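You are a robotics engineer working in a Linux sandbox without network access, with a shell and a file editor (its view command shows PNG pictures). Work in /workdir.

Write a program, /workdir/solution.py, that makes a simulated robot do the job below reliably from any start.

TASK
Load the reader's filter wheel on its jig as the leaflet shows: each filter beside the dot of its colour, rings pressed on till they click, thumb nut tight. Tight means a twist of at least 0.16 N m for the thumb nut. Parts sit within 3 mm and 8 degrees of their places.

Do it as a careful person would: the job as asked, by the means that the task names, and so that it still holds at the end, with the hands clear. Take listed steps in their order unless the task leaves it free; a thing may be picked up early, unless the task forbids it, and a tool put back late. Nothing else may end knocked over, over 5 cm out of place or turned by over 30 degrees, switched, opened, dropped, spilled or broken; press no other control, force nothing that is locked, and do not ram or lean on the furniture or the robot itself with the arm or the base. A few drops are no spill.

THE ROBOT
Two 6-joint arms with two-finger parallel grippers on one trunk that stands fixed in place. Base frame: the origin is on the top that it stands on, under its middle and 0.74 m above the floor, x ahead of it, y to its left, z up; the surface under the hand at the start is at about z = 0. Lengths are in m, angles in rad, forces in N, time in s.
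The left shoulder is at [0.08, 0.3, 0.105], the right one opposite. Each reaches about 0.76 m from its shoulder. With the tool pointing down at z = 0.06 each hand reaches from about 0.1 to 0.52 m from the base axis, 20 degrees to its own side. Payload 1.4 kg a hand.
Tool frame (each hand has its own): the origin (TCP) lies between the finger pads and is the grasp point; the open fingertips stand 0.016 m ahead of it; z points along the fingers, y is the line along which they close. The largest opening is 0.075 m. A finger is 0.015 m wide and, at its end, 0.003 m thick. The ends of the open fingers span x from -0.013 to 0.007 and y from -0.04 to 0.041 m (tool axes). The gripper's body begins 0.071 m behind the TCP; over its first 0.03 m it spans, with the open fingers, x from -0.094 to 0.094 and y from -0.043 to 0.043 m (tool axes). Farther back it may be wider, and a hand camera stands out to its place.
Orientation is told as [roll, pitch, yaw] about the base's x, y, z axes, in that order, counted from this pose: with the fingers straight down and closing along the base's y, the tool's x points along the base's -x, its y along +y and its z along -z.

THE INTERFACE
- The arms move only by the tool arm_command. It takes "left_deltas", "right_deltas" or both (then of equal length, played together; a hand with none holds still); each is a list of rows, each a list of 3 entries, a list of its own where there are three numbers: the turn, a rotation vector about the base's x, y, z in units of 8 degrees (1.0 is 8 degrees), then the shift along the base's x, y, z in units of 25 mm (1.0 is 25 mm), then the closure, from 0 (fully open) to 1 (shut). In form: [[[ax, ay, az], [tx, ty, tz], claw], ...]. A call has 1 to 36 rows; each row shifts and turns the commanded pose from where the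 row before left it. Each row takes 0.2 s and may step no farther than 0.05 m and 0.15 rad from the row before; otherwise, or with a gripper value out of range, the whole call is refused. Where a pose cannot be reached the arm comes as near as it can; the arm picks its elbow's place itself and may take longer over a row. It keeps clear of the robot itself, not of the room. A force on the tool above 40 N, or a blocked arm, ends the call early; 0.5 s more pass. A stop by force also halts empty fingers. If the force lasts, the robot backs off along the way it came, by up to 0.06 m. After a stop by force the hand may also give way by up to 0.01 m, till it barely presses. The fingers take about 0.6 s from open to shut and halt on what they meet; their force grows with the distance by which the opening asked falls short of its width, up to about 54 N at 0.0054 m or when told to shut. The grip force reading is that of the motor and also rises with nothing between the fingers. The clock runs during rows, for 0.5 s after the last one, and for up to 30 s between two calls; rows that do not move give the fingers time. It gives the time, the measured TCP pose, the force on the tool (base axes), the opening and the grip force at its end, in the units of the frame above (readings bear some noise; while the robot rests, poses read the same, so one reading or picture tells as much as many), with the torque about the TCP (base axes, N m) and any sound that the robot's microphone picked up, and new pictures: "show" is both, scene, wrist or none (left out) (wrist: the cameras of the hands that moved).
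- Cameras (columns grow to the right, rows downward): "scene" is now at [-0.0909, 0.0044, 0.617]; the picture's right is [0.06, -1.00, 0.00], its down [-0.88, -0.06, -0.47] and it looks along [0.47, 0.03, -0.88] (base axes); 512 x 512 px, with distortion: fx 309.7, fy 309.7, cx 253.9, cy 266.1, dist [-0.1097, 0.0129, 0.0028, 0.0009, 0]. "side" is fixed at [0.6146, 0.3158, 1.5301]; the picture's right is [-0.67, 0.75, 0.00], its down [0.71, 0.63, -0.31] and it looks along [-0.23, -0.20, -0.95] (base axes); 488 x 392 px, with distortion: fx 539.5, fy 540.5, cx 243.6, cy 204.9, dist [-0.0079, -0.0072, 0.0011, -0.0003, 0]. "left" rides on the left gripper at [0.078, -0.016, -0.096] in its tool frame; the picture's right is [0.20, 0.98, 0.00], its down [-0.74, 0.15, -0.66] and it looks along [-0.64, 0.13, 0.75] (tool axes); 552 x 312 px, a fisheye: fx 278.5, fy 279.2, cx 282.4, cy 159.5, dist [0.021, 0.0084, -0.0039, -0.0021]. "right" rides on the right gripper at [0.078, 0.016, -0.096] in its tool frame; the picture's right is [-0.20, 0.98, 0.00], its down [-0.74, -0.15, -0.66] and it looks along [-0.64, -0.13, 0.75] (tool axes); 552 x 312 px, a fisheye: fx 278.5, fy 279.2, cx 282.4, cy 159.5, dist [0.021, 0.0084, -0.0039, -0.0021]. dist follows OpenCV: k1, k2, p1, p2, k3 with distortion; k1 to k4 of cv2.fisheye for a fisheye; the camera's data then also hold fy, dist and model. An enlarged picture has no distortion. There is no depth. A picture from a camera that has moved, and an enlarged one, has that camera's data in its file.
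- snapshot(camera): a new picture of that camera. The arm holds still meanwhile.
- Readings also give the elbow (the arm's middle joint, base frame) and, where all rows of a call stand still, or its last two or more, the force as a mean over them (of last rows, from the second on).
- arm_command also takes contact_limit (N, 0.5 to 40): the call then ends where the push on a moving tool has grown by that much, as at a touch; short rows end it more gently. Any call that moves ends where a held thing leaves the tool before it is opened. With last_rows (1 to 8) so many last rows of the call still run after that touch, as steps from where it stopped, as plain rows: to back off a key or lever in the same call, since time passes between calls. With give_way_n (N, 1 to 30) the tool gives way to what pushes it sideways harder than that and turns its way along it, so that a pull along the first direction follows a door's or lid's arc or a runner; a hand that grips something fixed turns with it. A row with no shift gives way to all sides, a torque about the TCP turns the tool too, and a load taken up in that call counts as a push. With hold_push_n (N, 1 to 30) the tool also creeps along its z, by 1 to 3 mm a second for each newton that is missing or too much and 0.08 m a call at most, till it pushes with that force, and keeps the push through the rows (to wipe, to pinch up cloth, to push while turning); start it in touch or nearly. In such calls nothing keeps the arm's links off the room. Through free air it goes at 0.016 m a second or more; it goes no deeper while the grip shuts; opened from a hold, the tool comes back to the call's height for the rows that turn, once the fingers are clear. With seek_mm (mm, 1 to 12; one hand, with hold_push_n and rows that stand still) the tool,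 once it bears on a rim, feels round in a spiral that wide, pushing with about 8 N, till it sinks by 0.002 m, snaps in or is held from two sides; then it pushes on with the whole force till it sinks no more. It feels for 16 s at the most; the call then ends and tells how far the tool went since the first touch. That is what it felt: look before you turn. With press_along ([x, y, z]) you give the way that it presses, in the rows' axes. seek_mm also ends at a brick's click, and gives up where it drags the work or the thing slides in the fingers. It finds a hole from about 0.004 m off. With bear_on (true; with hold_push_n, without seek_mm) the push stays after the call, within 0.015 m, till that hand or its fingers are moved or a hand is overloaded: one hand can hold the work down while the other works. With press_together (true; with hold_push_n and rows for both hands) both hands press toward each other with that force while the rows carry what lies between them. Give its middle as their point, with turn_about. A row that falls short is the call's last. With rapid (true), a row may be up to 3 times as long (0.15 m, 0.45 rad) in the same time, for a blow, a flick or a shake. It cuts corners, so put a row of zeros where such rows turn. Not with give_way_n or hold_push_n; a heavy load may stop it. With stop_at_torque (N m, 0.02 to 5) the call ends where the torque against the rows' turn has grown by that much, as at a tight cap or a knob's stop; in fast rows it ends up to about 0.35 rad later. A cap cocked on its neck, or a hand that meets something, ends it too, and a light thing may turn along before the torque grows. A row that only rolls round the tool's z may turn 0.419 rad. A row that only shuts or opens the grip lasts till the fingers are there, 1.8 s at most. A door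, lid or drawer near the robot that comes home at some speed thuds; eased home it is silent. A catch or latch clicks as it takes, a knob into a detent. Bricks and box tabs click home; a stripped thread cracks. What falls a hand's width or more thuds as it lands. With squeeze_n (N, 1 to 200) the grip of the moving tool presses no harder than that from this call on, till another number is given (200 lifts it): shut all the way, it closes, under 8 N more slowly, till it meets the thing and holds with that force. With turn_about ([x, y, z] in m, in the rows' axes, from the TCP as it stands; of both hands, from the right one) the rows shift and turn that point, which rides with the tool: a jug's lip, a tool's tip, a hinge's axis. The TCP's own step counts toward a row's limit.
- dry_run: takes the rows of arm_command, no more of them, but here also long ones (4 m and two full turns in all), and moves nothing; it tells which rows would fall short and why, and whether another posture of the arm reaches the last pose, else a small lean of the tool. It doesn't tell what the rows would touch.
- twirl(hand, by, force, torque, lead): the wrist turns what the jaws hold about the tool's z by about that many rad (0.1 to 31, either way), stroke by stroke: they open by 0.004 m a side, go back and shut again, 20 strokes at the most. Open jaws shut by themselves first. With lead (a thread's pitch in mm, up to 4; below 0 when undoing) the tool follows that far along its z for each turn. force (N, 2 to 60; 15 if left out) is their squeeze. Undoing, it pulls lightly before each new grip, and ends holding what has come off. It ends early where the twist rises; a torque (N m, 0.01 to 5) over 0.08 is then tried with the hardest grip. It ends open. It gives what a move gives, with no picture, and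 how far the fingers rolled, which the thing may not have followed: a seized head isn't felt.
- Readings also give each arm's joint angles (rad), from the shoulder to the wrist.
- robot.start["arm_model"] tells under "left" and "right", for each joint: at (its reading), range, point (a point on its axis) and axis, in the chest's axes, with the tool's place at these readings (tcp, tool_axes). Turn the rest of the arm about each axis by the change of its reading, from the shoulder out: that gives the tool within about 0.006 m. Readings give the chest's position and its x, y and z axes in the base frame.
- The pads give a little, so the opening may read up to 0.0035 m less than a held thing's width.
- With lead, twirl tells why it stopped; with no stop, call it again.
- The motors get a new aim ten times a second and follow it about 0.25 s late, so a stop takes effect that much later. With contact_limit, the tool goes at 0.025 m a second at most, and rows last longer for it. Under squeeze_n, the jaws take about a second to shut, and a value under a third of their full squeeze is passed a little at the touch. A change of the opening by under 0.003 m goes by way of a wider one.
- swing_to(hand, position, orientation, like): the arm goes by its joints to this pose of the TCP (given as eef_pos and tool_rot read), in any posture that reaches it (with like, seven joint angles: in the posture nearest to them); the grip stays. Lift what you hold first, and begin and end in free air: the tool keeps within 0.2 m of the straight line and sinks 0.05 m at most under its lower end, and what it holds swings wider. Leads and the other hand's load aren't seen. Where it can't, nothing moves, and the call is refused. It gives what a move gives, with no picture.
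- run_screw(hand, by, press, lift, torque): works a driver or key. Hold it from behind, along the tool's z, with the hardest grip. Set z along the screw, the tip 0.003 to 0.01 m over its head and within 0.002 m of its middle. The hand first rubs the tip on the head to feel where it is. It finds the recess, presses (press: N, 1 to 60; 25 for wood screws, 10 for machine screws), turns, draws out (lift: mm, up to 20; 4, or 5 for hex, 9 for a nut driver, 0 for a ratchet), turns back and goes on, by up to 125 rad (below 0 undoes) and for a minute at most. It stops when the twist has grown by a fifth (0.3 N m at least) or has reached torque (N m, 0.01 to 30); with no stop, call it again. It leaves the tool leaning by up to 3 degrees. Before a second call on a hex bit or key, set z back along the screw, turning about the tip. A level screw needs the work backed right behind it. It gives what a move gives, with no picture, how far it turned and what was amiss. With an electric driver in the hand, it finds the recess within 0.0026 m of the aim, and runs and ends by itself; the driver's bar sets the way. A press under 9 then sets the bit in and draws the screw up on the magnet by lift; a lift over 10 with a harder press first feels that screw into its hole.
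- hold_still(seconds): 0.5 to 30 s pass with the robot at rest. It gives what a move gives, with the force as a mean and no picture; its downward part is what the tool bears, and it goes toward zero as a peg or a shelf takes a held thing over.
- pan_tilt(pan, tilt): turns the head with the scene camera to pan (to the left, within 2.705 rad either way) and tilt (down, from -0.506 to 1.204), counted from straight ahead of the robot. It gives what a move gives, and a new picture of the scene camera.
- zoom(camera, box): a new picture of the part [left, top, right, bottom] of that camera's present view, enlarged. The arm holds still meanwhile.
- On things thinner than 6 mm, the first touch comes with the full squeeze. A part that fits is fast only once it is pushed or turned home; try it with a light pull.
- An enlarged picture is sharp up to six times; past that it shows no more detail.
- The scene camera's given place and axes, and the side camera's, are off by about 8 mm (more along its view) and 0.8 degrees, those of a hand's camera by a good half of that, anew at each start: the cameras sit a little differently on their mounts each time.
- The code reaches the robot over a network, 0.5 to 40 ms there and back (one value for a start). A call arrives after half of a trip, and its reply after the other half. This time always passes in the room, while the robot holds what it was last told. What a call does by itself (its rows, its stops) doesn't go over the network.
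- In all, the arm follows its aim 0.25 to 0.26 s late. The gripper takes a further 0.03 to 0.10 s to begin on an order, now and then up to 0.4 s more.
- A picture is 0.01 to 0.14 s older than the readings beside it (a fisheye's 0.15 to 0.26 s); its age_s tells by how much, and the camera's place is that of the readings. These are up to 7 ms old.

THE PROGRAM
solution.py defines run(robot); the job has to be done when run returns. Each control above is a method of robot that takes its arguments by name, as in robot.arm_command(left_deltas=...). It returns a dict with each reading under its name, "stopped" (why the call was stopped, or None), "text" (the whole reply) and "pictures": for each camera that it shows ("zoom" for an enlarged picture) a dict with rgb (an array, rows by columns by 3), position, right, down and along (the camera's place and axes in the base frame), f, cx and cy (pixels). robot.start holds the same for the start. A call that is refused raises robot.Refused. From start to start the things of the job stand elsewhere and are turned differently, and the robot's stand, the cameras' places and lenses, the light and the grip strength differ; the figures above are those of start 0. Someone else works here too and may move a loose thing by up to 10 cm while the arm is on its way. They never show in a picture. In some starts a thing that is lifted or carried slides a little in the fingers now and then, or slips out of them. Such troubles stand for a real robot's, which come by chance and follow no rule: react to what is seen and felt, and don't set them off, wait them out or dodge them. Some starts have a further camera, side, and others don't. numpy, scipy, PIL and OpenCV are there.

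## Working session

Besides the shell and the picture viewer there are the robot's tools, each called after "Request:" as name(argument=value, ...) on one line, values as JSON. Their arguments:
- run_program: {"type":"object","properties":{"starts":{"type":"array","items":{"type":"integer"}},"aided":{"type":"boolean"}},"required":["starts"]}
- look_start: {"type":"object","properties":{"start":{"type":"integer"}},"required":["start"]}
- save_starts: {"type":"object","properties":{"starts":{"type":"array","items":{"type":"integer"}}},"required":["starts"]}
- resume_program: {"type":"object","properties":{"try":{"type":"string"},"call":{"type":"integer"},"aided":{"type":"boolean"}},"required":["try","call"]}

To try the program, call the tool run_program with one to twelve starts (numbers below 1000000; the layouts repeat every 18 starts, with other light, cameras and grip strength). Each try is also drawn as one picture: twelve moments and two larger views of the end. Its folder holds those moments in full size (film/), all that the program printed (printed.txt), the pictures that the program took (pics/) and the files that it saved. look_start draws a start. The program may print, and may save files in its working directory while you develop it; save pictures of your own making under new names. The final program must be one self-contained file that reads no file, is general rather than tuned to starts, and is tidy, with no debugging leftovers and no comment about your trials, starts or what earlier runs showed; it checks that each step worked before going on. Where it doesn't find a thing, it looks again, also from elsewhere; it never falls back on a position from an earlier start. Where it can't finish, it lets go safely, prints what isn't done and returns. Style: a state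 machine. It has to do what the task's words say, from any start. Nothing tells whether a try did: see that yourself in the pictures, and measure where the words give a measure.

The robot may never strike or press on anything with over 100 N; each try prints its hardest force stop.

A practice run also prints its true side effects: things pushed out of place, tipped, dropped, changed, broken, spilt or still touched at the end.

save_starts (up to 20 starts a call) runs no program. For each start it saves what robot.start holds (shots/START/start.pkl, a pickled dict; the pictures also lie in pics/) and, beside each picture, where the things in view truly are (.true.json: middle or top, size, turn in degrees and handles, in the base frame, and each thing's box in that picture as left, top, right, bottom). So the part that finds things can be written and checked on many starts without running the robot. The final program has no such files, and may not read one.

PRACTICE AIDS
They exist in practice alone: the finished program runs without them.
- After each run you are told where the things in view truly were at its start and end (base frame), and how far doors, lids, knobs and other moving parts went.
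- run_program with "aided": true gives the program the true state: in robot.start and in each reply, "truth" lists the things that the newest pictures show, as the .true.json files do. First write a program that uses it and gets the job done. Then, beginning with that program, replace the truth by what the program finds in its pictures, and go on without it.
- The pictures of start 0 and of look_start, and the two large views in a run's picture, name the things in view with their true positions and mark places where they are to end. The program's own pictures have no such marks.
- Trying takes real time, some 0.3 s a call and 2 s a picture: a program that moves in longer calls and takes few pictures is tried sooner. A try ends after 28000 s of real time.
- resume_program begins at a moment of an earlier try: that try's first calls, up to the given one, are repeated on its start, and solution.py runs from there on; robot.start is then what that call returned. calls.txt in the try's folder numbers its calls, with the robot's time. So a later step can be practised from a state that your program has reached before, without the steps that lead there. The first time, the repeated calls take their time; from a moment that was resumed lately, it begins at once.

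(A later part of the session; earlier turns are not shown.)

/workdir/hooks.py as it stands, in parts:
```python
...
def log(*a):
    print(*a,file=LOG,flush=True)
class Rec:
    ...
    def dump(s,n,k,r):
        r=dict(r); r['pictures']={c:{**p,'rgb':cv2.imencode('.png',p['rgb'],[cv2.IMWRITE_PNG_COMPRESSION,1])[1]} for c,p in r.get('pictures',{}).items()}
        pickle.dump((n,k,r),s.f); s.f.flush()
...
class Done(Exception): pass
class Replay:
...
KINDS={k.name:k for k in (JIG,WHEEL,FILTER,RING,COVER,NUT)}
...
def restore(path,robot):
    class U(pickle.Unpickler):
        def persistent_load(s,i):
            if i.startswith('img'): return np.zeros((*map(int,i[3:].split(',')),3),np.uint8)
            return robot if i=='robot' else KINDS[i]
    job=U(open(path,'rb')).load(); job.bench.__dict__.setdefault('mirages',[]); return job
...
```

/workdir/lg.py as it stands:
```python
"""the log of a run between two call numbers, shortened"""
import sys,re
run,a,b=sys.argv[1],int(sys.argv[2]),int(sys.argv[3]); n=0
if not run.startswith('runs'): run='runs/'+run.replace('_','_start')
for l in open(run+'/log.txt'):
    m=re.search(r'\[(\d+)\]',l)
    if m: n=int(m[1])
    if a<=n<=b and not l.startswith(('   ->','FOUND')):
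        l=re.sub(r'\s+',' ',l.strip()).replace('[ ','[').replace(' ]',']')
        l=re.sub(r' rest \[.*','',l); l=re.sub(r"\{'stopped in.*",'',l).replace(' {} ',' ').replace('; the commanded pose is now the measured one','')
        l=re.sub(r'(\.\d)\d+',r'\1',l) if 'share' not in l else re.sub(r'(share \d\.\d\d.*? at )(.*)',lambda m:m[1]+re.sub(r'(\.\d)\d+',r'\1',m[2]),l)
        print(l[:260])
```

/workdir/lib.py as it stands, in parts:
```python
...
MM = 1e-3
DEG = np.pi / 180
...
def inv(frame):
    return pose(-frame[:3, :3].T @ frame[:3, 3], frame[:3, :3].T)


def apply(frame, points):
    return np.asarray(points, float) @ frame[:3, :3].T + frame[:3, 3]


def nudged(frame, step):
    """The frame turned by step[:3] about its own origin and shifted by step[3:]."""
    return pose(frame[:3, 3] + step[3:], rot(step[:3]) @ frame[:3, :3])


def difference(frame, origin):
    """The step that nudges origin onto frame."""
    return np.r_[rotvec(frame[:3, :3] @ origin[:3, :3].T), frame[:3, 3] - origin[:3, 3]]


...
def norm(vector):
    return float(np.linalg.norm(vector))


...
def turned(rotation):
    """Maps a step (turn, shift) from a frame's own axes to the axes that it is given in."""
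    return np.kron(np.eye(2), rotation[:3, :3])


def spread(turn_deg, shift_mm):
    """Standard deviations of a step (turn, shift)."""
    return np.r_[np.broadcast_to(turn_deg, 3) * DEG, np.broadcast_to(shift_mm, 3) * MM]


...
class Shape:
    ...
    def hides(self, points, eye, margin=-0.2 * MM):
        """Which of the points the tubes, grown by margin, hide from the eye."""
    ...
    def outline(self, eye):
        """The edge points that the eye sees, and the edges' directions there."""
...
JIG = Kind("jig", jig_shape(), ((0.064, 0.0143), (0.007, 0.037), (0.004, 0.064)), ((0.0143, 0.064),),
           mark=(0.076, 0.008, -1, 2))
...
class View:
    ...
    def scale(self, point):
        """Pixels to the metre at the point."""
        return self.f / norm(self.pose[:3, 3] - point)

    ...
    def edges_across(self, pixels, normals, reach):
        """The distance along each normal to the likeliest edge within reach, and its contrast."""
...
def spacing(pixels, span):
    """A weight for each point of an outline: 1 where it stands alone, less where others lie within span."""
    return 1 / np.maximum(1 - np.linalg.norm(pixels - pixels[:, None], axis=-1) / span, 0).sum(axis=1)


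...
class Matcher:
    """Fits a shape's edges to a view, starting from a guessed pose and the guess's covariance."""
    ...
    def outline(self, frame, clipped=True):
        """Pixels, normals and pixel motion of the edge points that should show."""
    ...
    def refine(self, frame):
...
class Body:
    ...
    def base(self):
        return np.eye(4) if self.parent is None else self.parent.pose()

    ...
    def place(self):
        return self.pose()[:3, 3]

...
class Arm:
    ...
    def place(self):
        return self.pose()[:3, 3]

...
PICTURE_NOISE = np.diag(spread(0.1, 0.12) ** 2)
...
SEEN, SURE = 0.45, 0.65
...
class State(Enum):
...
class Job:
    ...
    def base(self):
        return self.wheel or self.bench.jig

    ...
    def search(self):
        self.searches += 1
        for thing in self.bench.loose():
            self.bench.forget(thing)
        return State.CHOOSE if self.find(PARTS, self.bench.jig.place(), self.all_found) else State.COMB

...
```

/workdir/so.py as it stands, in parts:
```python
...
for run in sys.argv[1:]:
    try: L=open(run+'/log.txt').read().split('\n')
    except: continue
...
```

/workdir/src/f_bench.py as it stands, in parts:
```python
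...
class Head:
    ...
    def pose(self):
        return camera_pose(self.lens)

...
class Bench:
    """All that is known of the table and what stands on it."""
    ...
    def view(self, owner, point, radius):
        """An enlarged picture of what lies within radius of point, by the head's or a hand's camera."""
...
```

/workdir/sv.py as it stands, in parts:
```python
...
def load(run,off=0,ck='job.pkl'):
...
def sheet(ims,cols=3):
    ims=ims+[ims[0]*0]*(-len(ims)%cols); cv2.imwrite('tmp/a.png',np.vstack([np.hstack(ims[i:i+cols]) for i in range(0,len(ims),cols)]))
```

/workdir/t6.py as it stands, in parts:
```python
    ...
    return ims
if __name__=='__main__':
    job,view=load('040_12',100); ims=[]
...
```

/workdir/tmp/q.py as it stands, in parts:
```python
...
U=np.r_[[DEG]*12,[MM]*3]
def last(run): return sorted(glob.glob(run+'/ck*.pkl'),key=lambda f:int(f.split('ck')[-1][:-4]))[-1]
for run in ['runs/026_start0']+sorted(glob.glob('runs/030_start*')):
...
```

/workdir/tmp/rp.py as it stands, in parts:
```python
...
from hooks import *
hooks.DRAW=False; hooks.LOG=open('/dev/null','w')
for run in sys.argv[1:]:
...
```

```bash
cd /workdir; python3 lg.py 047_33 23 56 | cut -c1-190 | grep -v "match filter\|match ring\|match nut\|match cover" | head -60
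```

```text
[23] match wheel share 0.81 n 520 at [151.5 104.4 3.0] d [0.0 -0.0 1.0] [-1.0 -0.5 3.0]
[23] match wheel share 0.84 n 541 at [151.5 104.4 3.1] d [0.0 -0.0 1.0] [-1.0 -0.5 3.1]
=== [23] CHOOSE
PLAN wheel <- wheel [153.4 104.0 0.1] right cost 1.3 tilt 12 pick 150 put -20 cpu 2.0
=== [23] APPROACH wheel
[25] t=45.0 right rows 46 at [372.9 -90.5 102.3] yaw -20 lean 12.1 open 40.9 lag 1.6 0.2 F [1.1 0.6 0.3] M [0.0, 0.0, 0.0]
[26] match jig share 0.74 n 131 at [384.6 -71.2 5.6] d [2.9 -5.3 5.2] [7.9 19.8 5.6]
[28] t=54.9 right rows 42 at [172.6 93.4 101.3] yaw 150 lean 11.9 open 40.9 lag 1.7 0.4 F [-0.1 2.4 0.7] M [0.0, 0.0, -0.0]
[29] match wheel share 0.88 n 466 at [171.8 98.0 -2.6] d [-2.9 -0.1 -1.1] [15.9 -5.7 -2.7]
[30] t=58.6 right rows 12 at [169.1 105.0 60.0] yaw 150 lean 11.9 open 40.9 lag 1.8 0.1 F [-1. -2. -1.4] M [-0.0, 0.0, -0.0]
[31] match wheel share 0.86 n 463 at [164.5 107.6 -0.1] d [-0.5 -0.0 0.0] [-1.1 0.0 -0.2]
=== [31] GRIP wheel
[32] t=61.1 right rows 6 at [169.3 105.6 30.4] yaw 150 lean 12.0 open 40.9 lag 1.3 0.2 F [-0.3 1. 1.4] M [-0.0, 0.0, 0.0]
[33] t=62.2 right rows 2 at [168.4 105.6 30.5] yaw 150 lean 12.0 open 27.4 lag 1.1 0.2 F [0.3 -0.5 1.2] M [-0.0, 0.0, 0.0]
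[34] t=64.0 right rows 6 at [167.5 104.6 54.6] yaw 150 lean 11.9 open 27.4 lag 4.2 0.4 F [-0.1 0.3 -4.5] M [0.0, -0.0, 0.0]
[35] match wheel share 0.81 n 412 at [163.3 106.6 23.8] d [-0.4 -0.1 0.0] [-0.6 0.2 -0.2]
=== [35] CARRY wheel
[37] t=75.0 right rows 46 at [373.3 -86.1 102.3] yaw -21 lean 12.4 open 27.4 lag 2.3 0.8 F [-0.7 -0.7 -3.3] M [0.0, 0.0, 0.0]
=== [37] ALIGN wheel
[38] match wheel share 0.68 n 346 at [378.0 -89.2 71.7] d [0.0 0.0 -0.0] [-0.0 0.0 0.0]
[38] match jig share 0.61 n 45 at [380.2 -88.9 0.7] d [-0.0 0.2 -0.8] [0.6 -1.6 0.7]
[38] match jig share 0.75 n 47 at [387.4 -87.5 -4.6] d [-0.9 0.0 -0.7] [7.8 -0.2 -4.5]
[38] SURPRISE 32 [-2.2 0.4 -0.7] [7.6 -0.1 -3.6]
OFF True [-8.9 -2.5 61.2] lean 0.9 held [1.8 0.0 30.9]
[39] t=78.2 right rows 10 at [374.0 -84.5 101.7] yaw -21 lean 12.5 open 27.4 lag 1.3 0.4 F [0. 0.1 -1.3] M [-0.0, 0.0, 0.0]
[40] match wheel share 0.67 n 344 at [378.4 -86.6 71.1] d [0.0 0.0 -0.0] [-0.0 0.0 0.0]
[40] match jig share 0.77 n 54 at [380.8 -86.6 -0.6] d [0.3 -0.0 -0.3] [0.5 -0.2 -0.5]
OFF True [-2.2 0.3 56.7] lean 0.8 held [1.8 0.0 30.9]
[41] t=81.0 right rows 9 at [375.4 -85.4 101.5] yaw -20 lean 12.4 open 27.4 lag 0.8 0.5 F [0.3 0.7 -1.3] M [0.0, 0.0, 0.0]
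[42] match wheel share 0.67 n 344 at [379.8 -87.4 70.9] d [0.0 0.0 -0.0] [-0.0 0.0 0.0]
[42] match jig share 0.69 n 53 at [380.7 -86.7 -0.2] d [0.0 0.0 -0.2] [0.3 -0.1 -0.1]
OFF True [-0.8 -0.7 56.1] lean 0.5 held [1.8 0.0 30.9]
[43] t=84.6 right rows 12 at [375.8 -83.7 70.9] yaw -21 lean 12.4 open 27.4 lag 1.0 0.5 F [1.9 0.6 -1.8] M [-0.0, 0.0, -0.0]
[44] match wheel share 0.68 n 350 at [380.4 -85.4 40.3] d [0.0 0.0 -0.0] [-0.0 0.0 0.0]
[44] match jig share 0.61 n 62 at [382.1 -86.1 0.0] d [0.1 0.0 -0.1] [1.7 0.4 0.1]
[44] match jig share 0.66 n 67 at [382.2 -86.2 0.3] d [0.2 -0.0 -0.2] [1.7 0.3 0.4]
OFF True [-1.5 0.8 25.2] lean 0.4 held [1.8 0.0 30.9]
[45] t=88.1 right rows 10 at [375.3 -83.1 71.3] yaw -21 lean 12.2 open 27.4 lag 0.7 0.3 F [0.4 -0.4 -1.6] M [0.0, 0.0, 0.0]
[46] match wheel share 0.69 n 351 at [379.7 -85.0 40.7] d [0.0 0.0 -0.0] [-0.0 0.0 0.0]
[46] match jig share 0.67 n 67 at [379.4 -85.4 -0.1] d [-0.1 -0.1 -0.2] [-0.5 0.2 -0.0]
OFF True [0.2 0.2 25.8] lean 0.3 held [1.8 0.0 30.9]
OFFSET [0.2 0.2 25.8]
=== [46] INSERT wheel
[47] t=90.3 right rows 5 at [376.1 -82.5 62.6] yaw -21 lean 12.2 open 27.4 lag 1.8 0.3 F [0.2 0. -1.5] M [0.0, 0.0, 0.0]
[48] t=92.1 right rows 6 at [375.9 -82.7 53.6] yaw -21 lean 12.4 open 27.4 lag 1.9 0.7 F [2.5 1.5 -1.7] M [-0.0, 0.0, 0.0]
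[49] t=93.6 right rows 5 at [376.3 -83.0 48.1] yaw -21 lean 12.5 open 27.4 lag 4.2 0.6 F [0.4 1.5 3.5] M [-0.3, 0.2, -0.0]
[50] match wheel share 0.67 n 329 at [380.8 -84.7 17.6] d [-0.5 0.3 -0.5] [-0.1 -0.1 0.1]
[50] match jig share 0.55 n 72 at [381.1 -86.9 -0.9] d [-0.6 0.0 -0.3] [1.3 -1.2 -0.8]
[50] match jig share 0.59 n 77 at [381.1 -87.0 -0.9] d [-0.7 -0.0 -0.3] [1.4 -1.3 -0.8]
OFF True [-0.0 2.2 3.3] lean 0.9 held [1.8 0.0 30.9]
OFFSET [-0.0 2.2 3.3]
=== [50] RELEASE wheel
[51] t=95.6 right rows 4 at [375.2 -81.2 49.2] yaw -20 lean 12.7 open 27.4 lag 1.0 0.5 F [-2.1 0.5 0.] M [-0.0, 0.1, -0.0]
[52] t=96.5 right rows 2 at [375.4 -80.5 49.4] yaw -20 lean 12.7 open 33.9 lag 1.5 0.5 F [-2.7 -0.9 0.] M [-0.0, -0.0, 0.0]
[53] t=98.2 right rows 6 at [377.4 -79.6 78.0] yaw -20 lean 13.0 open 33.9 lag 2.1 0.3 F [0.5 1.4 -1.4] M [-0.0, 0.0, 0.0]
[54] match jig share 0.69 n 80 at [379.7 -84.8 0.9] d [0.1 0.2 0.4] [0.1 0.7 1.0]
[54] match wheel share 0.72 n 384 at [380. -82.9 14.4] d [-1.8 1.7 -0.4] [-0.0 3.0 -0.5]
[55] t=100.6 right rows 5 at [378.6 -80.4 91.1] yaw -20 lean 13.3 open 33.9 lag 1.1 0.1 F [-0.5 0. -1.3] M [0.0, 0.0, 0.0]
[56] match jig share 0.71 n 78 at [380.5 -86.4 -0.2] d [0.2 0.1 0.2] [0.4 -0.5 -0.1]
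[56] match wheel share 0.75 n 381 at [380.2 -83.1 14.2] d [-0.0 0.0 -0.0] [0.1 -0.1 -0.2]
```

```bash
cd /workdir; python3 lg.py 047_35 161 186 | cut -c1-190 | head -70
```

```text
[161] match wheel share 0.80 n 177 at [338.1 -129.6 15.3] d [0.1 0.1 0.0] [-0.3 0.6 0.0]
[161] match filter share 0.92 n 114 at [338.2 -78.6 18.9] d [0.4 -0.2 0.] [-0.4 -0.3 0.6]
OFFSET [-0.0 -0.1 0.0]
=== [161] CHOOSE
PLAN orange filter at pocket 6 <- orange filter [146.7 -308.2 -0.0] right cost 3.3 tilt -26 pick -60 put 140 cpu 4.3
=== [161] APPROACH orange filter at pocket 6
[162] t=342.3 right rows 34 at [165.1 -339.0 91.6] yaw -60 lean 10.5 open 38.4 lag 0.8 0.2 F [-0.7 -0.6 0.2] M [0.0, 0.0, 0.0]
[163] match filter share 0.87 n 114 at [146.3 -308.5 -2.0] d [-0.3 -0.1 -0.4] [-0.3 -0.3 -2.0]
[163] match filter share 0.87 n 113 at [146.6 -308.2 -1.0] d [-0.2 -0.0 -0.0] [0. 0. -0.9]
[164] t=345.9 right rows 14 at [148.9 -311.8 54.1] yaw -60 lean 25.9 open 38.4 lag 0.4 0.4 F [-0.6 -0.4 1.2] M [-0.0, 0.0, 0.0]
[165] match filter share 0.67 n 89 at [146.5 -308.5 -0.3] d [0.1 0.3 -1.2] [-0.1 -0.3 -0.2]
=== [165] GRIP orange filter at pocket 6
[166] t=347.9 right rows 6 at [148.9 -312.0 26.5] yaw -60 lean 25.9 open 38.4 lag 0.2 0.4 F [-0.7 0.3 1.2] M [0.0, 0.0, -0.0]
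[167] t=349.1 right rows 2 at [148.9 -311.9 26.5] yaw -60 lean 25.9 open 23.4 lag 0.2 0.2 F [-0.5 0.2 -0.6] M [0.0, 0.0, 0.0]
[168] t=350.9 right rows 6 at [149.0 -311.6 53.4] yaw -60 lean 25.8 open 23.4 lag 1.0 0.1 F [-0.3 -0.8 -1.3] M [0.0, -0.0, 0.0]
[169] match filter share 0.69 n 57 at [148.0 -310.1 27.1] d [-6.1 -2.9 -0.5] [0.9 -2.2 0.2]
=== [169] CARRY orange filter at pocket 6
[171] t=361.6 right rows 46 at [289.5 -100.1 73.9] yaw 140 lean 32.2 open 23.3 lag 0.8 0.2 F [0.8 -1.9 0.2] M [0.0, 0.0, 0.0]
=== [171] ALIGN orange filter at pocket 6
[172] match filter share 0.99 n 79 at [294. -102.9 47.2] d [2.5 -0.3 -1.5] [0.3 0.7 -0.8]
[172] match wheel share 0.84 n 269 at [337.5 -130.6 15.2] d [0.0 0.2 -0.1] [-0.8 -0.3 -0.0]
OFF True [0.8 0.7 29.5] lean 0.2 held [-9.7 -0.2 24.5]
[173] t=364.8 right rows 10 at [289.1 -101.8 56.4] yaw 140 lean 32.2 open 23.3 lag 1.0 0.1 F [0.6 -0.9 -0.4] M [-0.0, 0.0, 0.0]
[174] match filter share 0.98 n 77 at [292.9 -104.1 29.6] d [2.2 0.4 -1.0] [0.0 0.6 -0.9]
[174] match wheel share 0.81 n 230 at [338.1 -130.4 15.2] d [0.0 0.0 0.0] [-0.2 -0.1 -0.0]
OFF True [-0.2 0.0 11.5] lean 1.8 held [-10.3 -0.7 24.8]
OFFSET [-0.2 0.0 11.5]
=== [174] INSERT orange filter at pocket 6
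[175] t=367.5 right rows 7 at [290.2 -101.4 47.1] yaw 140 lean 32.9 open 23.3 lag 3.1 0.9 F [-0.5 1.6 3.9] M [-0.0, 0.0, -0.0]
[176] match filter share 1.00 n 77 at [295. -103.8 20.4] d [0.9 -1.9 -1.3] [0.5 0.1 -0.1]
[176] match wheel share 0.83 n 207 at [339.3 -131.4 15.1] d [-0.0 0.0 -0.2] [0.9 -1.0 -0.1]
OFF True [0.1 1.0 2.3] lean 1.5 held [-10.3 -0.8 24.8]
OFFSET [0.1 1.0 2.3]
=== [176] RELEASE orange filter at pocket 6
[177] t=369.4 right rows 4 at [289.4 -99.9 48.0] yaw 141 lean 33.1 open 23.3 lag 1.0 0.2 F [0.1 1.4 -0.1] M [-0.0, 0.0, -0.0]
[178] t=370.5 right rows 2 at [288.9 -99.5 47.8] yaw 141 lean 33.1 open 31.3 lag 0.9 0.2 F [-0.1 0.6 0.9] M [-0.0, 0.0, 0.0]
[179] t=372.3 right rows 6 at [288.5 -100.5 77.5] yaw 141 lean 33.1 open 31.3 lag 1.4 0.1 F [-0.1 0.5 -0.5] M [0.0, -0.0, -0.0]
[180] match wheel share 0.75 n 212 at [338.1 -130.3 15.6] d [0.0 -0.1 0.0] [-0.3 -0.0 0.3]
[180] match filter share 0.66 n 74 at [291.5 -102.9 15.1] d [-4.2 -2.7 -0.2] [-2. 1.2 -3.2]
[181] t=374.4 right rows 5 at [288.8 -100.5 91.2] yaw 141 lean 33.0 open 31.3 lag 1.1 0.1 F [-0.6 -0.6 -0.2] M [0.0, 0.0, 0.0]
[182] match wheel share 0.80 n 204 at [338.2 -130.3 15.1] d [0.0 -0.0 0.0] [-0.1 0.0 -0.2]
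[182] match filter share 0.63 n 71 at [291.9 -103.1 15.1] d [-0.8 -1.3 0.2] [0.3 -0.1 -0.5]
[182] match filter share 0.69 n 78 at [293. -102.7 14.4] d [0.4 -5.1 0.4] [1.4 0.2 -1.2]
[183] t=376.6 right rows 5 at [287.5 -99.9 105.5] yaw 141 lean 33.0 open 31.3 lag 1.5 0.3 F [0.8 -1. -0.4] M [0.0, -0.0, -0.0]
[184] match wheel share 0.79 n 204 at [337.7 -129.2 15.2] d [0.0 -0.0 0.2] [-0.7 1.1 -0.1]
[184] match filter share 0.58 n 65 at [291.1 -102.2 13.7] d [2.1 0.8 -0.0] [-0.4 0.7 -1.9]
[184] match filter share 0.62 n 69 at [292.1 -102.5 13.9] d [1.0 -2.5 0.2] [0.6 0.3 -1.6]
OFFSET [-1.9 1.2 -2.6]
=== [184] RECOVER orange filter at pocket 6
[185] t=378.4 right rows 2 at [287.7 -100.0 105.9] yaw 141 lean 33.1 open 38.4 lag 0.7 0.2 F [0.8 0.3 0.4] M [-0.0, 0.0, 0.0]
[186] t=380.1 right rows 6 at [266.1 -83.4 145.9] yaw 144 lean 32.5 open 38.4 lag 1.5 0.4 F [0.1 1.5 0.] M [0.0, -0.0, 0.0]
=== [186] SEARCH
```

```bash
cd /workdir; cat > ov.py <<'E'
"""montage of overlays"""
import sys,cv2,numpy as np
run='runs/'+sys.argv[1].replace('_','_start'); size=int(sys.argv[2]); ims=[]
for n in map(int,sys.argv[3:]):
    im=cv2.imread(f'{run}/ov/{n:04d}.jpg'); s=size/im.shape[1]; ims.append(cv2.resize(im,None,fx=s,fy=s,interpolation=cv2.INTER_AREA))
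h=max(i.shape[0] for i in ims); ims=[np.pad(i,((0,h-i.shape[0]),(0,size-i.shape[1]),(0,0))) for i in ims]
cols=max(1,min(len(ims),1560//size)); ims+=[ims[0]*0]*(-len(ims)%cols)
cv2.imwrite('tmp/a.png',np.vstack([np.hstack(ims[i:i+cols]) for i in range(0,len(ims),cols)]))
E
python3 ov.py 047_33 760 26 38 50 56; python3 lg.py 047_33 57 60 | cut -c1-190 | head
```

```text
[57] t=102.6 right rows 5 at [379.0 -79.6 106.5] yaw -20 lean 13.2 open 33.9 lag 0.7 0.1 F [0.1 0.5 -0.8] M [0.0, 0.0, -0.0]
[58] match jig share 0.68 n 69 at [380.5 -85.9 -0.6] d [0.0 -0.0 0.3] [0.2 0.1 -0.5]
[58] match wheel share 0.78 n 376 at [380.5 -83.2 14.7] d [-0.0 0.1 -0.1] [0.2 -0.1 0.2]
OFFSET [-0. 2.9 -0.4]
=== [58] RECOVER wheel
[59] t=104.2 right rows 2 at [378.6 -79.4 107.1] yaw -20 lean 13.7 open 41.2 lag 0.8 0.4 F [1.9 1.9 0.6] M [0.0, 0.0, 0.0]
[60] t=106.1 right rows 7 at [369.3 -76.1 146.1] yaw -20 lean 13.7 open 41.2 lag 0.7 0.1 F [-0.3 -0.5 -1.] M [0.0, -0.0, 0.0]
=== [60] SEARCH
```

View /workdir/tmp/a.png

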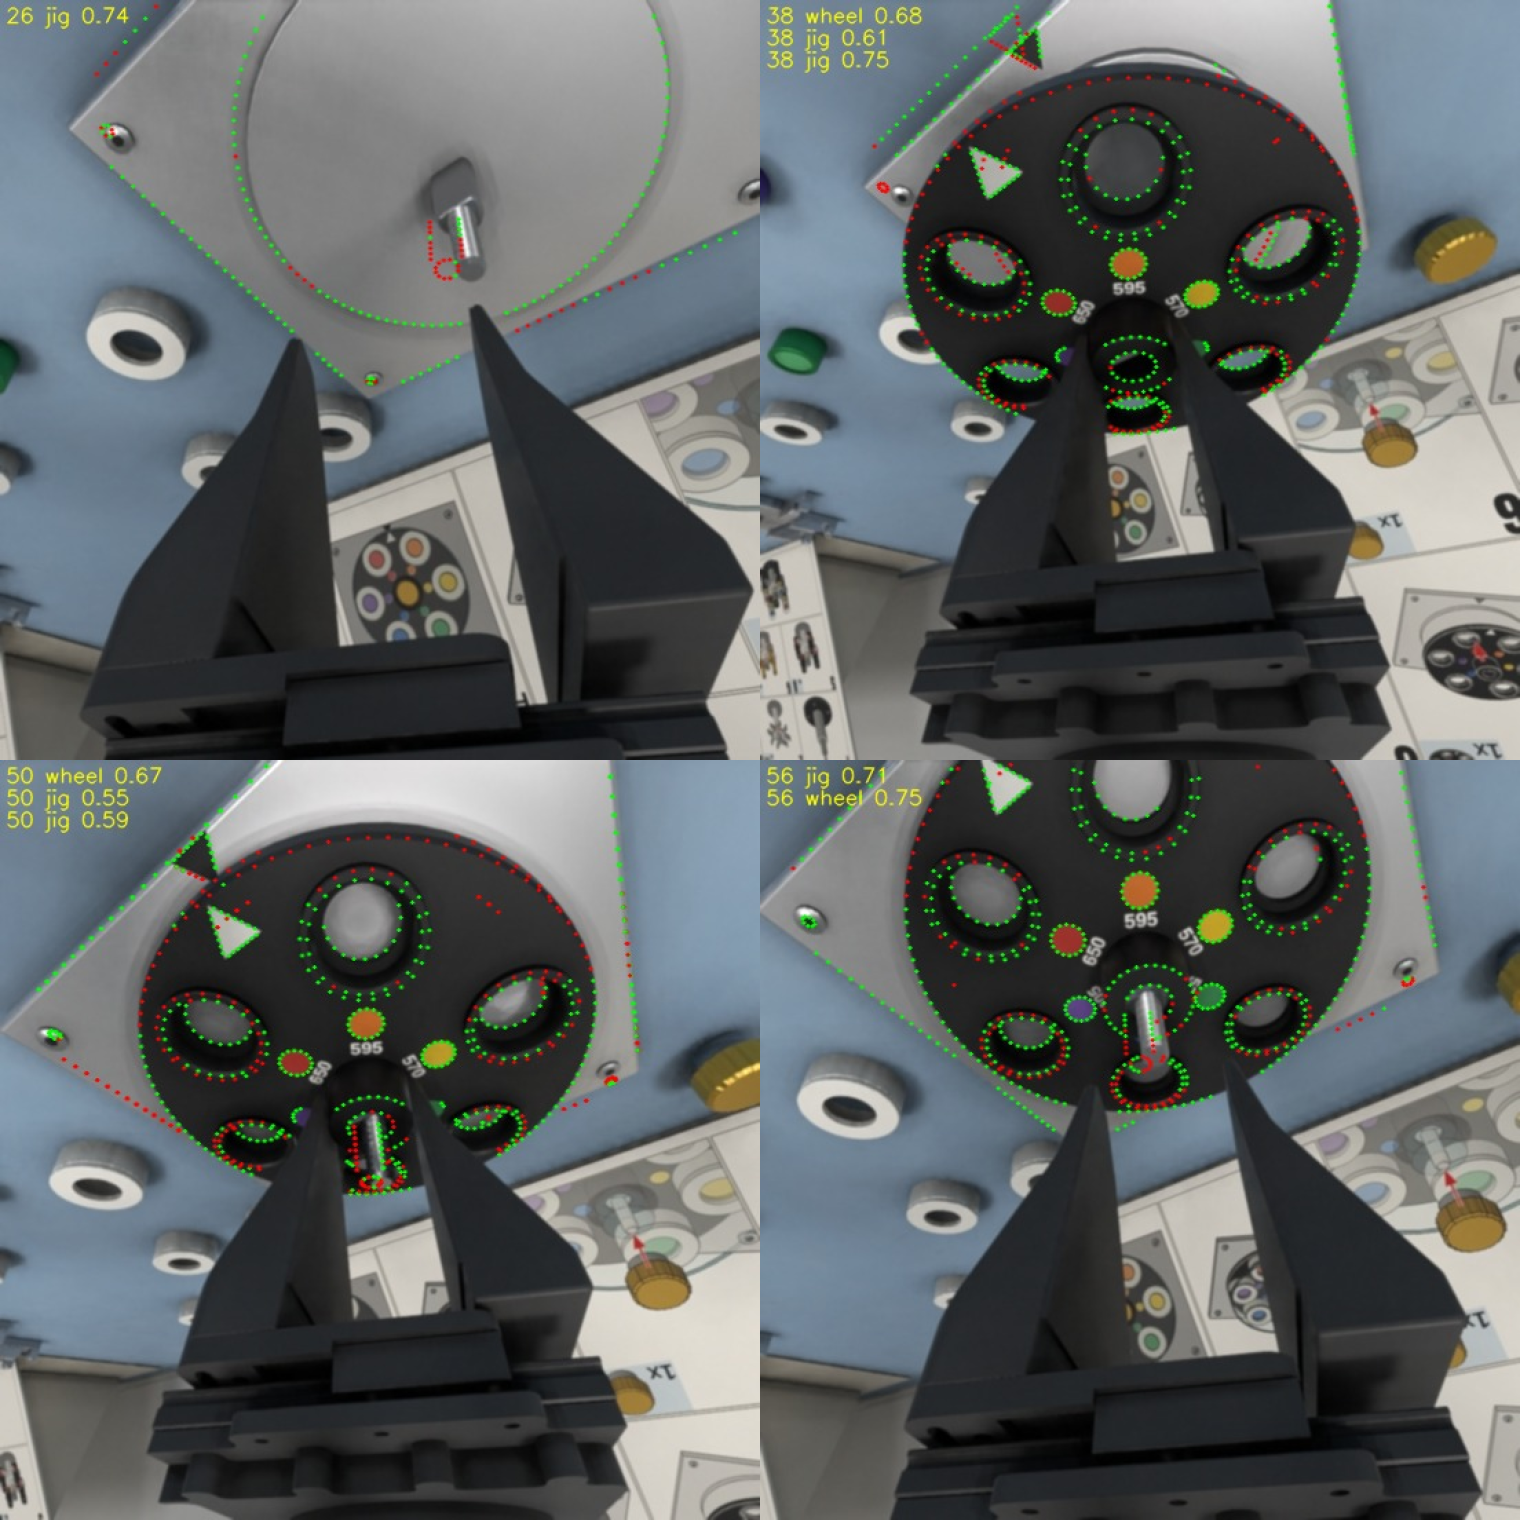

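```bash
cd /workdir; cat > jc.py <<'E'
"""collects the inputs of the jig's matches by replaying runs"""
import sys,glob,re,copy
import hooks
from hooks import *
hooks.DRAW=False; hooks.LOG=open('/dev/null','w')
out=[]
_match=Bench.match
cur=[None]
def match(s,body,shape,view,slack):
    if body is s.jig and isinstance(view.camera.parent,Arm):
        view.pose, guess, axes = view.camera.pose(), body.pose(), turned(body.base())
        effect = body.effect(guess[:3, 3]) - view.camera.effect(guess[:3, 3])
        doubt = effect @ s.belief.cov @ effect.T + axes @ np.diag(slack ** 2) @ axes.T + PICTURE_NOISE
        others=[(t.kind.name,t.pose()) for t in s.things if t is not body and norm(t.place()-guess[:3,3])<.22]
        v=copy.copy(view); v.camera=None; v.image=v.image.astype(np.float16)
        out.append(dict(run=cur[0],n=Rec.count,view=v,guess=guess,doubt=doubt,others=others))
        if len([o for o in out if o['run']==cur[0]])>=2: raise Done('enough')
    return _match(s,body,shape,view,slack)
Bench.match=match
for run in sys.argv[2:]:
    cks=sorted(int(re.search(r'ck(\d+)',f)[1]) for f in glob.glob(run+'/ck*.pkl'))
    if not cks or 'RESUMED' in open(run+'/log.txt').read(200): continue
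    cur[0]=run[5:]
    try:
        r=Replay(run); r.n=cks[0]; job=restore(f'{run}/ck{cks[0]}.pkl',r); job.truings=0
        job.run(State.CHOOSE)
    except Done as e: print(run,e,flush=True)
    except Exception as e: print(run,'ERR',repr(e),flush=True)
pickle.dump(out,open(sys.argv[1],'wb')); print(len(out))
E
python3 jc.py tmp/jig1.pkl runs/047* runs/046* runs/045* runs/038* runs/037* runs/030* 2>&1 | tail -40
```

```text
runs/047_start19 enough
runs/047_start20 enough
runs/047_start21 enough
runs/047_start26 enough
runs/047_start27 enough
runs/047_start30 enough
runs/047_start31 enough
runs/047_start32 enough
runs/047_start33 enough
runs/047_start34 enough
runs/047_start35 enough
runs/047_start36 enough
runs/046_start29 enough
runs/046_start40 enough
runs/045_start18 enough
runs/045_start22 enough
runs/045_start23 enough
runs/045_start24 enough
runs/045_start25 enough
runs/045_start28 enough
runs/038_start12 enough
runs/038_start3 enough
runs/037_start1 enough
runs/037_start11 enough
runs/037_start12 enough
runs/037_start13 enough
runs/037_start14 enough
runs/037_start15 enough
runs/037_start16 enough
runs/037_start2 enough
runs/037_start9 enough
runs/030_start10 ERR AttributeError("'Arm' object has no attribute 'gauge'")
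runs/030_start17 ERR AttributeError("'Arm' object has no attribute 'gauge'")
runs/030_start3 ERR AttributeError("'Arm' object has no attribute 'gauge'")
runs/030_start4 ERR AttributeError("'Arm' object has no attribute 'gauge'")
62
```

```bash
cd /workdir; cat > jt.py <<'E'
import sys,time
import hooks
from hooks import *
hooks.QUIET=True
cases=pickle.load(open('tmp/jig1.pkl','rb'))
def hid(c):
    eye=c['view'].pose[:3,3]; others=[(KINDS[k].shape,inv(p)) for k,p in c['others']]
    def hidden(points):
        out=np.zeros(len(points),bool)
        for shape,frame in others: out|=shape.hides(apply(frame,points),apply(frame,eye),.6*MM)
        return out
    return hidden
def strength(m,frame,cap=15):
    px,n,_=m.outline(frame); o,c=m.view.edges_across(px,n,2); w=spacing(px,MM*m.view.scale(frame[:3,3]))
    return w@((abs(o)<1)*np.minimum(c,cap)/cap)/w.sum()
def prod(c):
    first=Matcher(c['view'],JIG.shape,c['guess'],c['doubt'],hid(c)).best()
    if first is None or first.share>SURE: return first
    second=Matcher(c['view'],JIG.shape,c['guess'],c['doubt']+np.diag(spread(.6,2)**2),hid(c)).best()
    return second if second is not None and second.share>first.share+.12 else first
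def fix(c): c['view'].image=c['view'].image.astype(np.float32); return c
if __name__=='__main__':
    rng=np.random.default_rng(0); res=[]
    for c in cases:
        fix(c); m=Matcher(c['view'],JIG.shape,c['guess'],c['doubt']+np.diag(spread(1,4)**2),hid(c)); p=prod(c)
        best=max((x for x in (m.refine(nudged(p.pose,rng.normal(size=6)*spread(1.,3)*s)) for s in (.3,.6,1) for _ in range(25)) if x),key=lambda x:strength(m,x.pose))
        best=max([best]+[x for x in (m.refine(nudged(best.pose,rng.normal(size=6)*spread(.5,1.5))) for _ in range(25)) if x],key=lambda x:strength(m,x.pose))
        d=difference(best.pose,p.pose); top=apply(best.pose,(0,0,.05))-apply(p.pose,(0,0,.05))
        print(c['run'],c['n'],'prod %.2f %.2f n %d'%(p.share,strength(m,p.pose),p.count),'best %.2f %.2f'%(best.share,strength(m,best.pose)),'d',(d[:3]/DEG).round(1),'stud',(top*1e3).round(1),'<<<' if norm(top[:2])>2*MM else '',flush=True)
        res.append(best.pose); c['view'].image=None
    pickle.dump(res,open('tmp/jigbest.pkl','wb'))
E
time python3 jt.py
```

```text
047_start19 29 prod 0.94 0.88 n 179 best 0.94 0.89 d [-0.  0. -0.] stud [ 0.  0. -0.] 
047_start19 39 prod 0.88 0.85 n 50 best 0.79 0.85 d [ 0.1 -0.  -0. ] stud [-0.  -0.1 -0. ] 
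047_start20 29 prod 0.74 0.71 n 163 best 0.86 0.86 d [-1.4  1.1 -0.3] stud [ 1.6  1.1 -2. ] 
047_start20 41 prod 0.75 0.71 n 41 best 0.75 0.76 d [0.1 0.8 0.2] stud [ 1.1  0.  -0.7] 
047_start21 29 prod 0.88 0.73 n 183 best 0.88 0.74 d [ 0. -0.  0.] stud [-0. -0. -0.] 
047_start21 39 prod 0.96 0.94 n 49 best 0.85 0.97 d [-1.2 -1.3 -0.7] stud [-1.5  1.4 -0.7] <<<
047_start26 26 prod 0.89 0.85 n 196 best 0.90 0.88 d [ 0.1 -0.   0.1] stud [-0.  -0.1  0. ] 
047_start26 38 prod 0.83 0.85 n 43 best 0.90 0.91 d [ 0.2 -0.2 -0.1] stud [-0.2 -0.   0. ] 
047_start27 29 prod 0.87 0.76 n 172 best 0.87 0.77 d [-0.  -0.1 -0. ] stud [-0.1  0.  -0.1] 
047_start27 40 prod 0.91 0.88 n 61 best 0.93 0.91 d [-0.  -0.2 -0. ] stud [-0.1  0.   0.1] 
047_start30 29 prod 0.81 0.65 n 167 best 0.91 0.73 d [-0.1 -0.4  0.1] stud [-0.2  0.1 -0.3] 
047_start30 41 prod 0.83 0.84 n 57 best 0.90 0.88 d [ 0.  -0.2  0.1] stud [-0.1  0.   0.2] 
047_start31 26 prod 0.94 0.89 n 196 best 0.94 0.89 d [-0.  0. -0.] stud [0. 0. 0.] 
047_start31 36 prod 0.62 0.60 n 46 best 0.69 0.64 d [-0.  -2.9  0.5] stud [-1.9  0.3 -1. ] 
047_start32 29 prod 0.93 0.87 n 197 best 0.92 0.88 d [ 0.  0. -0.] stud [-0.   0.1  0.1] 
047_start32 41 prod 0.75 0.76 n 67 best 0.82 0.84 d [-2.1 -1.   0.1] stud [-0.4  1.7  2.8] 
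047_start33 26 prod 0.73 0.55 n 130 best 0.94 0.87 d [-3.1  2.  -1.4] stud [ 6.3  3.6 -2.9] <<<
047_start33 38 prod 0.75 0.75 n 47 best 0.85 0.83 d [ 0.3 -0.7  0.1] stud [-0.3 -0.1 -1.1] 
047_start34 29 prod 0.94 0.82 n 186 best 0.94 0.82 d [ 0. -0.  0.] stud [-0. -0.  0.] 
047_start34 33 prod 0.93 0.76 n 193 best 0.93 0.76 d [ 0. -0.  0.] stud [-0. -0. -0.] 
047_start35 48 prod 0.87 0.83 n 176 best 0.87 0.83 d [-0. -0.  0.] stud [-0. -0. -0.] 
047_start35 58 prod 0.76 0.74 n 47 best 0.79 0.76 d [-0.3 -0.3  0.1] stud [-0.2  0.5  0.4] 
047_start36 29 prod 0.93 0.84 n 175 best 0.93 0.84 d [-0.  0. -0.] stud [0. 0. 0.] 
047_start36 54 prod 0.91 0.79 n 181 best 0.90 0.81 d [ 0. -0. -0.] stud [ 0. -0. -0.] 
046_start29 51 prod 0.86 0.82 n 189 best 0.89 0.83 d [-0.   0.2  0.2] stud [-0.4 -0.3  0.8] 
046_start29 61 prod 0.94 0.96 n 51 best 0.94 0.94 d [-0.   0.2  0. ] stud [ 0.2 -0.  -0.1] 
046_start40 29 prod 0.92 0.76 n 186 best 0.92 0.77 d [-0.1  0.  -0.1] stud [0.1 0.1 0. ] 
046_start40 39 prod 0.81 0.75 n 59 best 0.85 0.81 d [ 0.1  0.3 -0. ] stud [ 0.2 -0.1 -0.3] 
045_start18 29 prod 0.84 0.61 n 171 best 0.91 0.68 d [-0.1 -0.3  0. ] stud [-0.2  0.  -0.3] 
045_start18 39 prod 0.74 0.68 n 66 best 0.82 0.77 d [-0.1 -0.2  0.1] stud [-0.1  0.2  0.2] 
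045_start22 29 prod 0.92 0.78 n 156 best 0.93 0.79 d [-0. -0. -0.] stud [-0.1  0.   0. ] 
045_start22 40 prod 0.90 0.84 n 52 best 0.88 0.87 d [ 0.1 -0.2  0.1] stud [-0.1 -0.1  0. ] 
045_start23 29 prod 0.95 0.78 n 197 best 0.94 0.78 d [-0. -0.  0.] stud [-0.  0. -0.] 
045_start23 39 prod 0.77 0.79 n 66 best 0.83 0.83 d [-0.2 -0.1 -0.1] stud [-0.1  0.1  0. ] 
045_start24 29 prod 0.94 0.85 n 192 best 0.94 0.85 d [ 0. -0.  0.] stud [-0. -0. -0.] 
045_start24 39 prod 0.84 0.77 n 75 best 0.82 0.79 d [-0.1 -0.6  0.1] stud [-0.4 -0.1 -0.1] 
045_start25 29 prod 0.88 0.77 n 173 best 0.88 0.77 d [-0. -0.  0.] stud [-0.  0. -0.] 
045_start25 39 prod 0.71 0.69 n 55 best 0.82 0.84 d [-0.5  1.6 -0.3] stud [ 1.4  0.2 -1.6] 
045_start28 48 prod 0.76 0.76 n 176 best 0.78 0.78 d [-0.1 -0.1  0. ] stud [-0.   0.   0.1] 
045_start28 60 prod 0.73 0.73 n 27 best 0.84 0.87 d [ 1.4 -0.7  0.1] stud [-1.2 -1.   2.6] 
038_start12 29 prod 0.85 0.78 n 166 best 0.88 0.80 d [-0.  -0.  -0.2] stud [ 0.3  0.  -0.3] 
038_start12 41 prod 0.87 0.85 n 73 best 0.92 0.91 d [-0.1 -0.2 -0. ] stud [-0.1  0.1  0.2] 
038_start3 29 prod 0.90 0.74 n 190 best 0.91 0.74 d [-0. -0.  0.] stud [-0.  0. -0.] 
038_start3 39 prod 0.96 0.94 n 51 best 0.94 0.94 d [ 0.2 -0.2  0.1] stud [-0.2 -0.3 -0.4] 
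037_start1 29 prod 0.95 0.90 n 182 best 0.94 0.90 d [-0.  0. -0.] stud [0. 0. 0.] 
037_start1 39 prod 0.86 0.81 n 54 best 0.81 0.86 d [-2.4 -1.7  0. ] stud [-1.9  2.8  0.7] <<<
037_start11 51 prod 0.93 0.89 n 173 best 0.92 0.89 d [-0.  0. -0.] stud [-0.  0.  0.] 
037_start11 61 prod 0.90 0.89 n 66 best 0.91 0.89 d [ 0.1 -0.1 -0. ] stud [-0.1 -0.1 -0.1] 
037_start12 29 prod 0.83 0.77 n 164 best 0.83 0.77 d [-0. -0.  0.] stud [-0. -0. -0.] 
037_start12 41 prod 0.90 0.88 n 72 best 0.91 0.89 d [-0.2 -0.2 -0. ] stud [-0.1  0.1  0.2] 
037_start13 29 prod 0.97 0.92 n 192 best 0.97 0.92 d [-0.  0. -0.] stud [0. 0. 0.] 
037_start13 39 prod 0.76 0.76 n 48 best 0.78 0.78 d [-0.4  0.2  0.1] stud [ 0.2  0.5 -0.2] 
037_start14 29 prod 0.91 0.71 n 185 best 0.91 0.72 d [-0. -0.  0.] stud [-0.  0. -0.] 
037_start14 41 prod 0.75 0.70 n 56 best 0.84 0.79 d [-2.  -0.2  0.1] stud [-0.4  1.5  3.3] 
037_start15 29 prod 0.91 0.71 n 168 best 0.92 0.73 d [ 0.1 -0.1  0.1] stud [-0.2 -0.1 -0. ] 
037_start15 41 prod 0.79 0.78 n 62 best 0.78 0.81 d [1.5 1.1 0.2] stud [ 1.  -0.9 -3.2] 
037_start16 29 prod 0.93 0.71 n 183 best 0.93 0.72 d [ 0.  -0.1 -0. ] stud [-0.1 -0.  -0. ] 
037_start16 39 prod 0.91 0.90 n 48 best 0.96 0.95 d [-0.2  0.9 -0.4] stud [ 0.4  0.1 -0.6] 
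037_start2 29 prod 0.86 0.84 n 200 best 0.87 0.86 d [-0.3  0.2 -0. ] stud [ 0.2  0.2 -0.2] 
037_start2 41 prod 0.81 0.81 n 42 best 0.80 0.82 d [-1.5  0.2  0.2] stud [0.3 1.7 0.1] 
037_start9 29 prod 0.91 0.83 n 180 best 0.91 0.83 d [-0. -0.  0.] stud [-0.  0. -0.] 
037_start9 40 prod 0.89 0.87 n 62 best 0.89 0.87 d [-0.1 -0.1 -0. ] stud [-0.1  0.1  0. ] 
real	3m30.898s
user	3m30.737s
sys	0m0.188s
```

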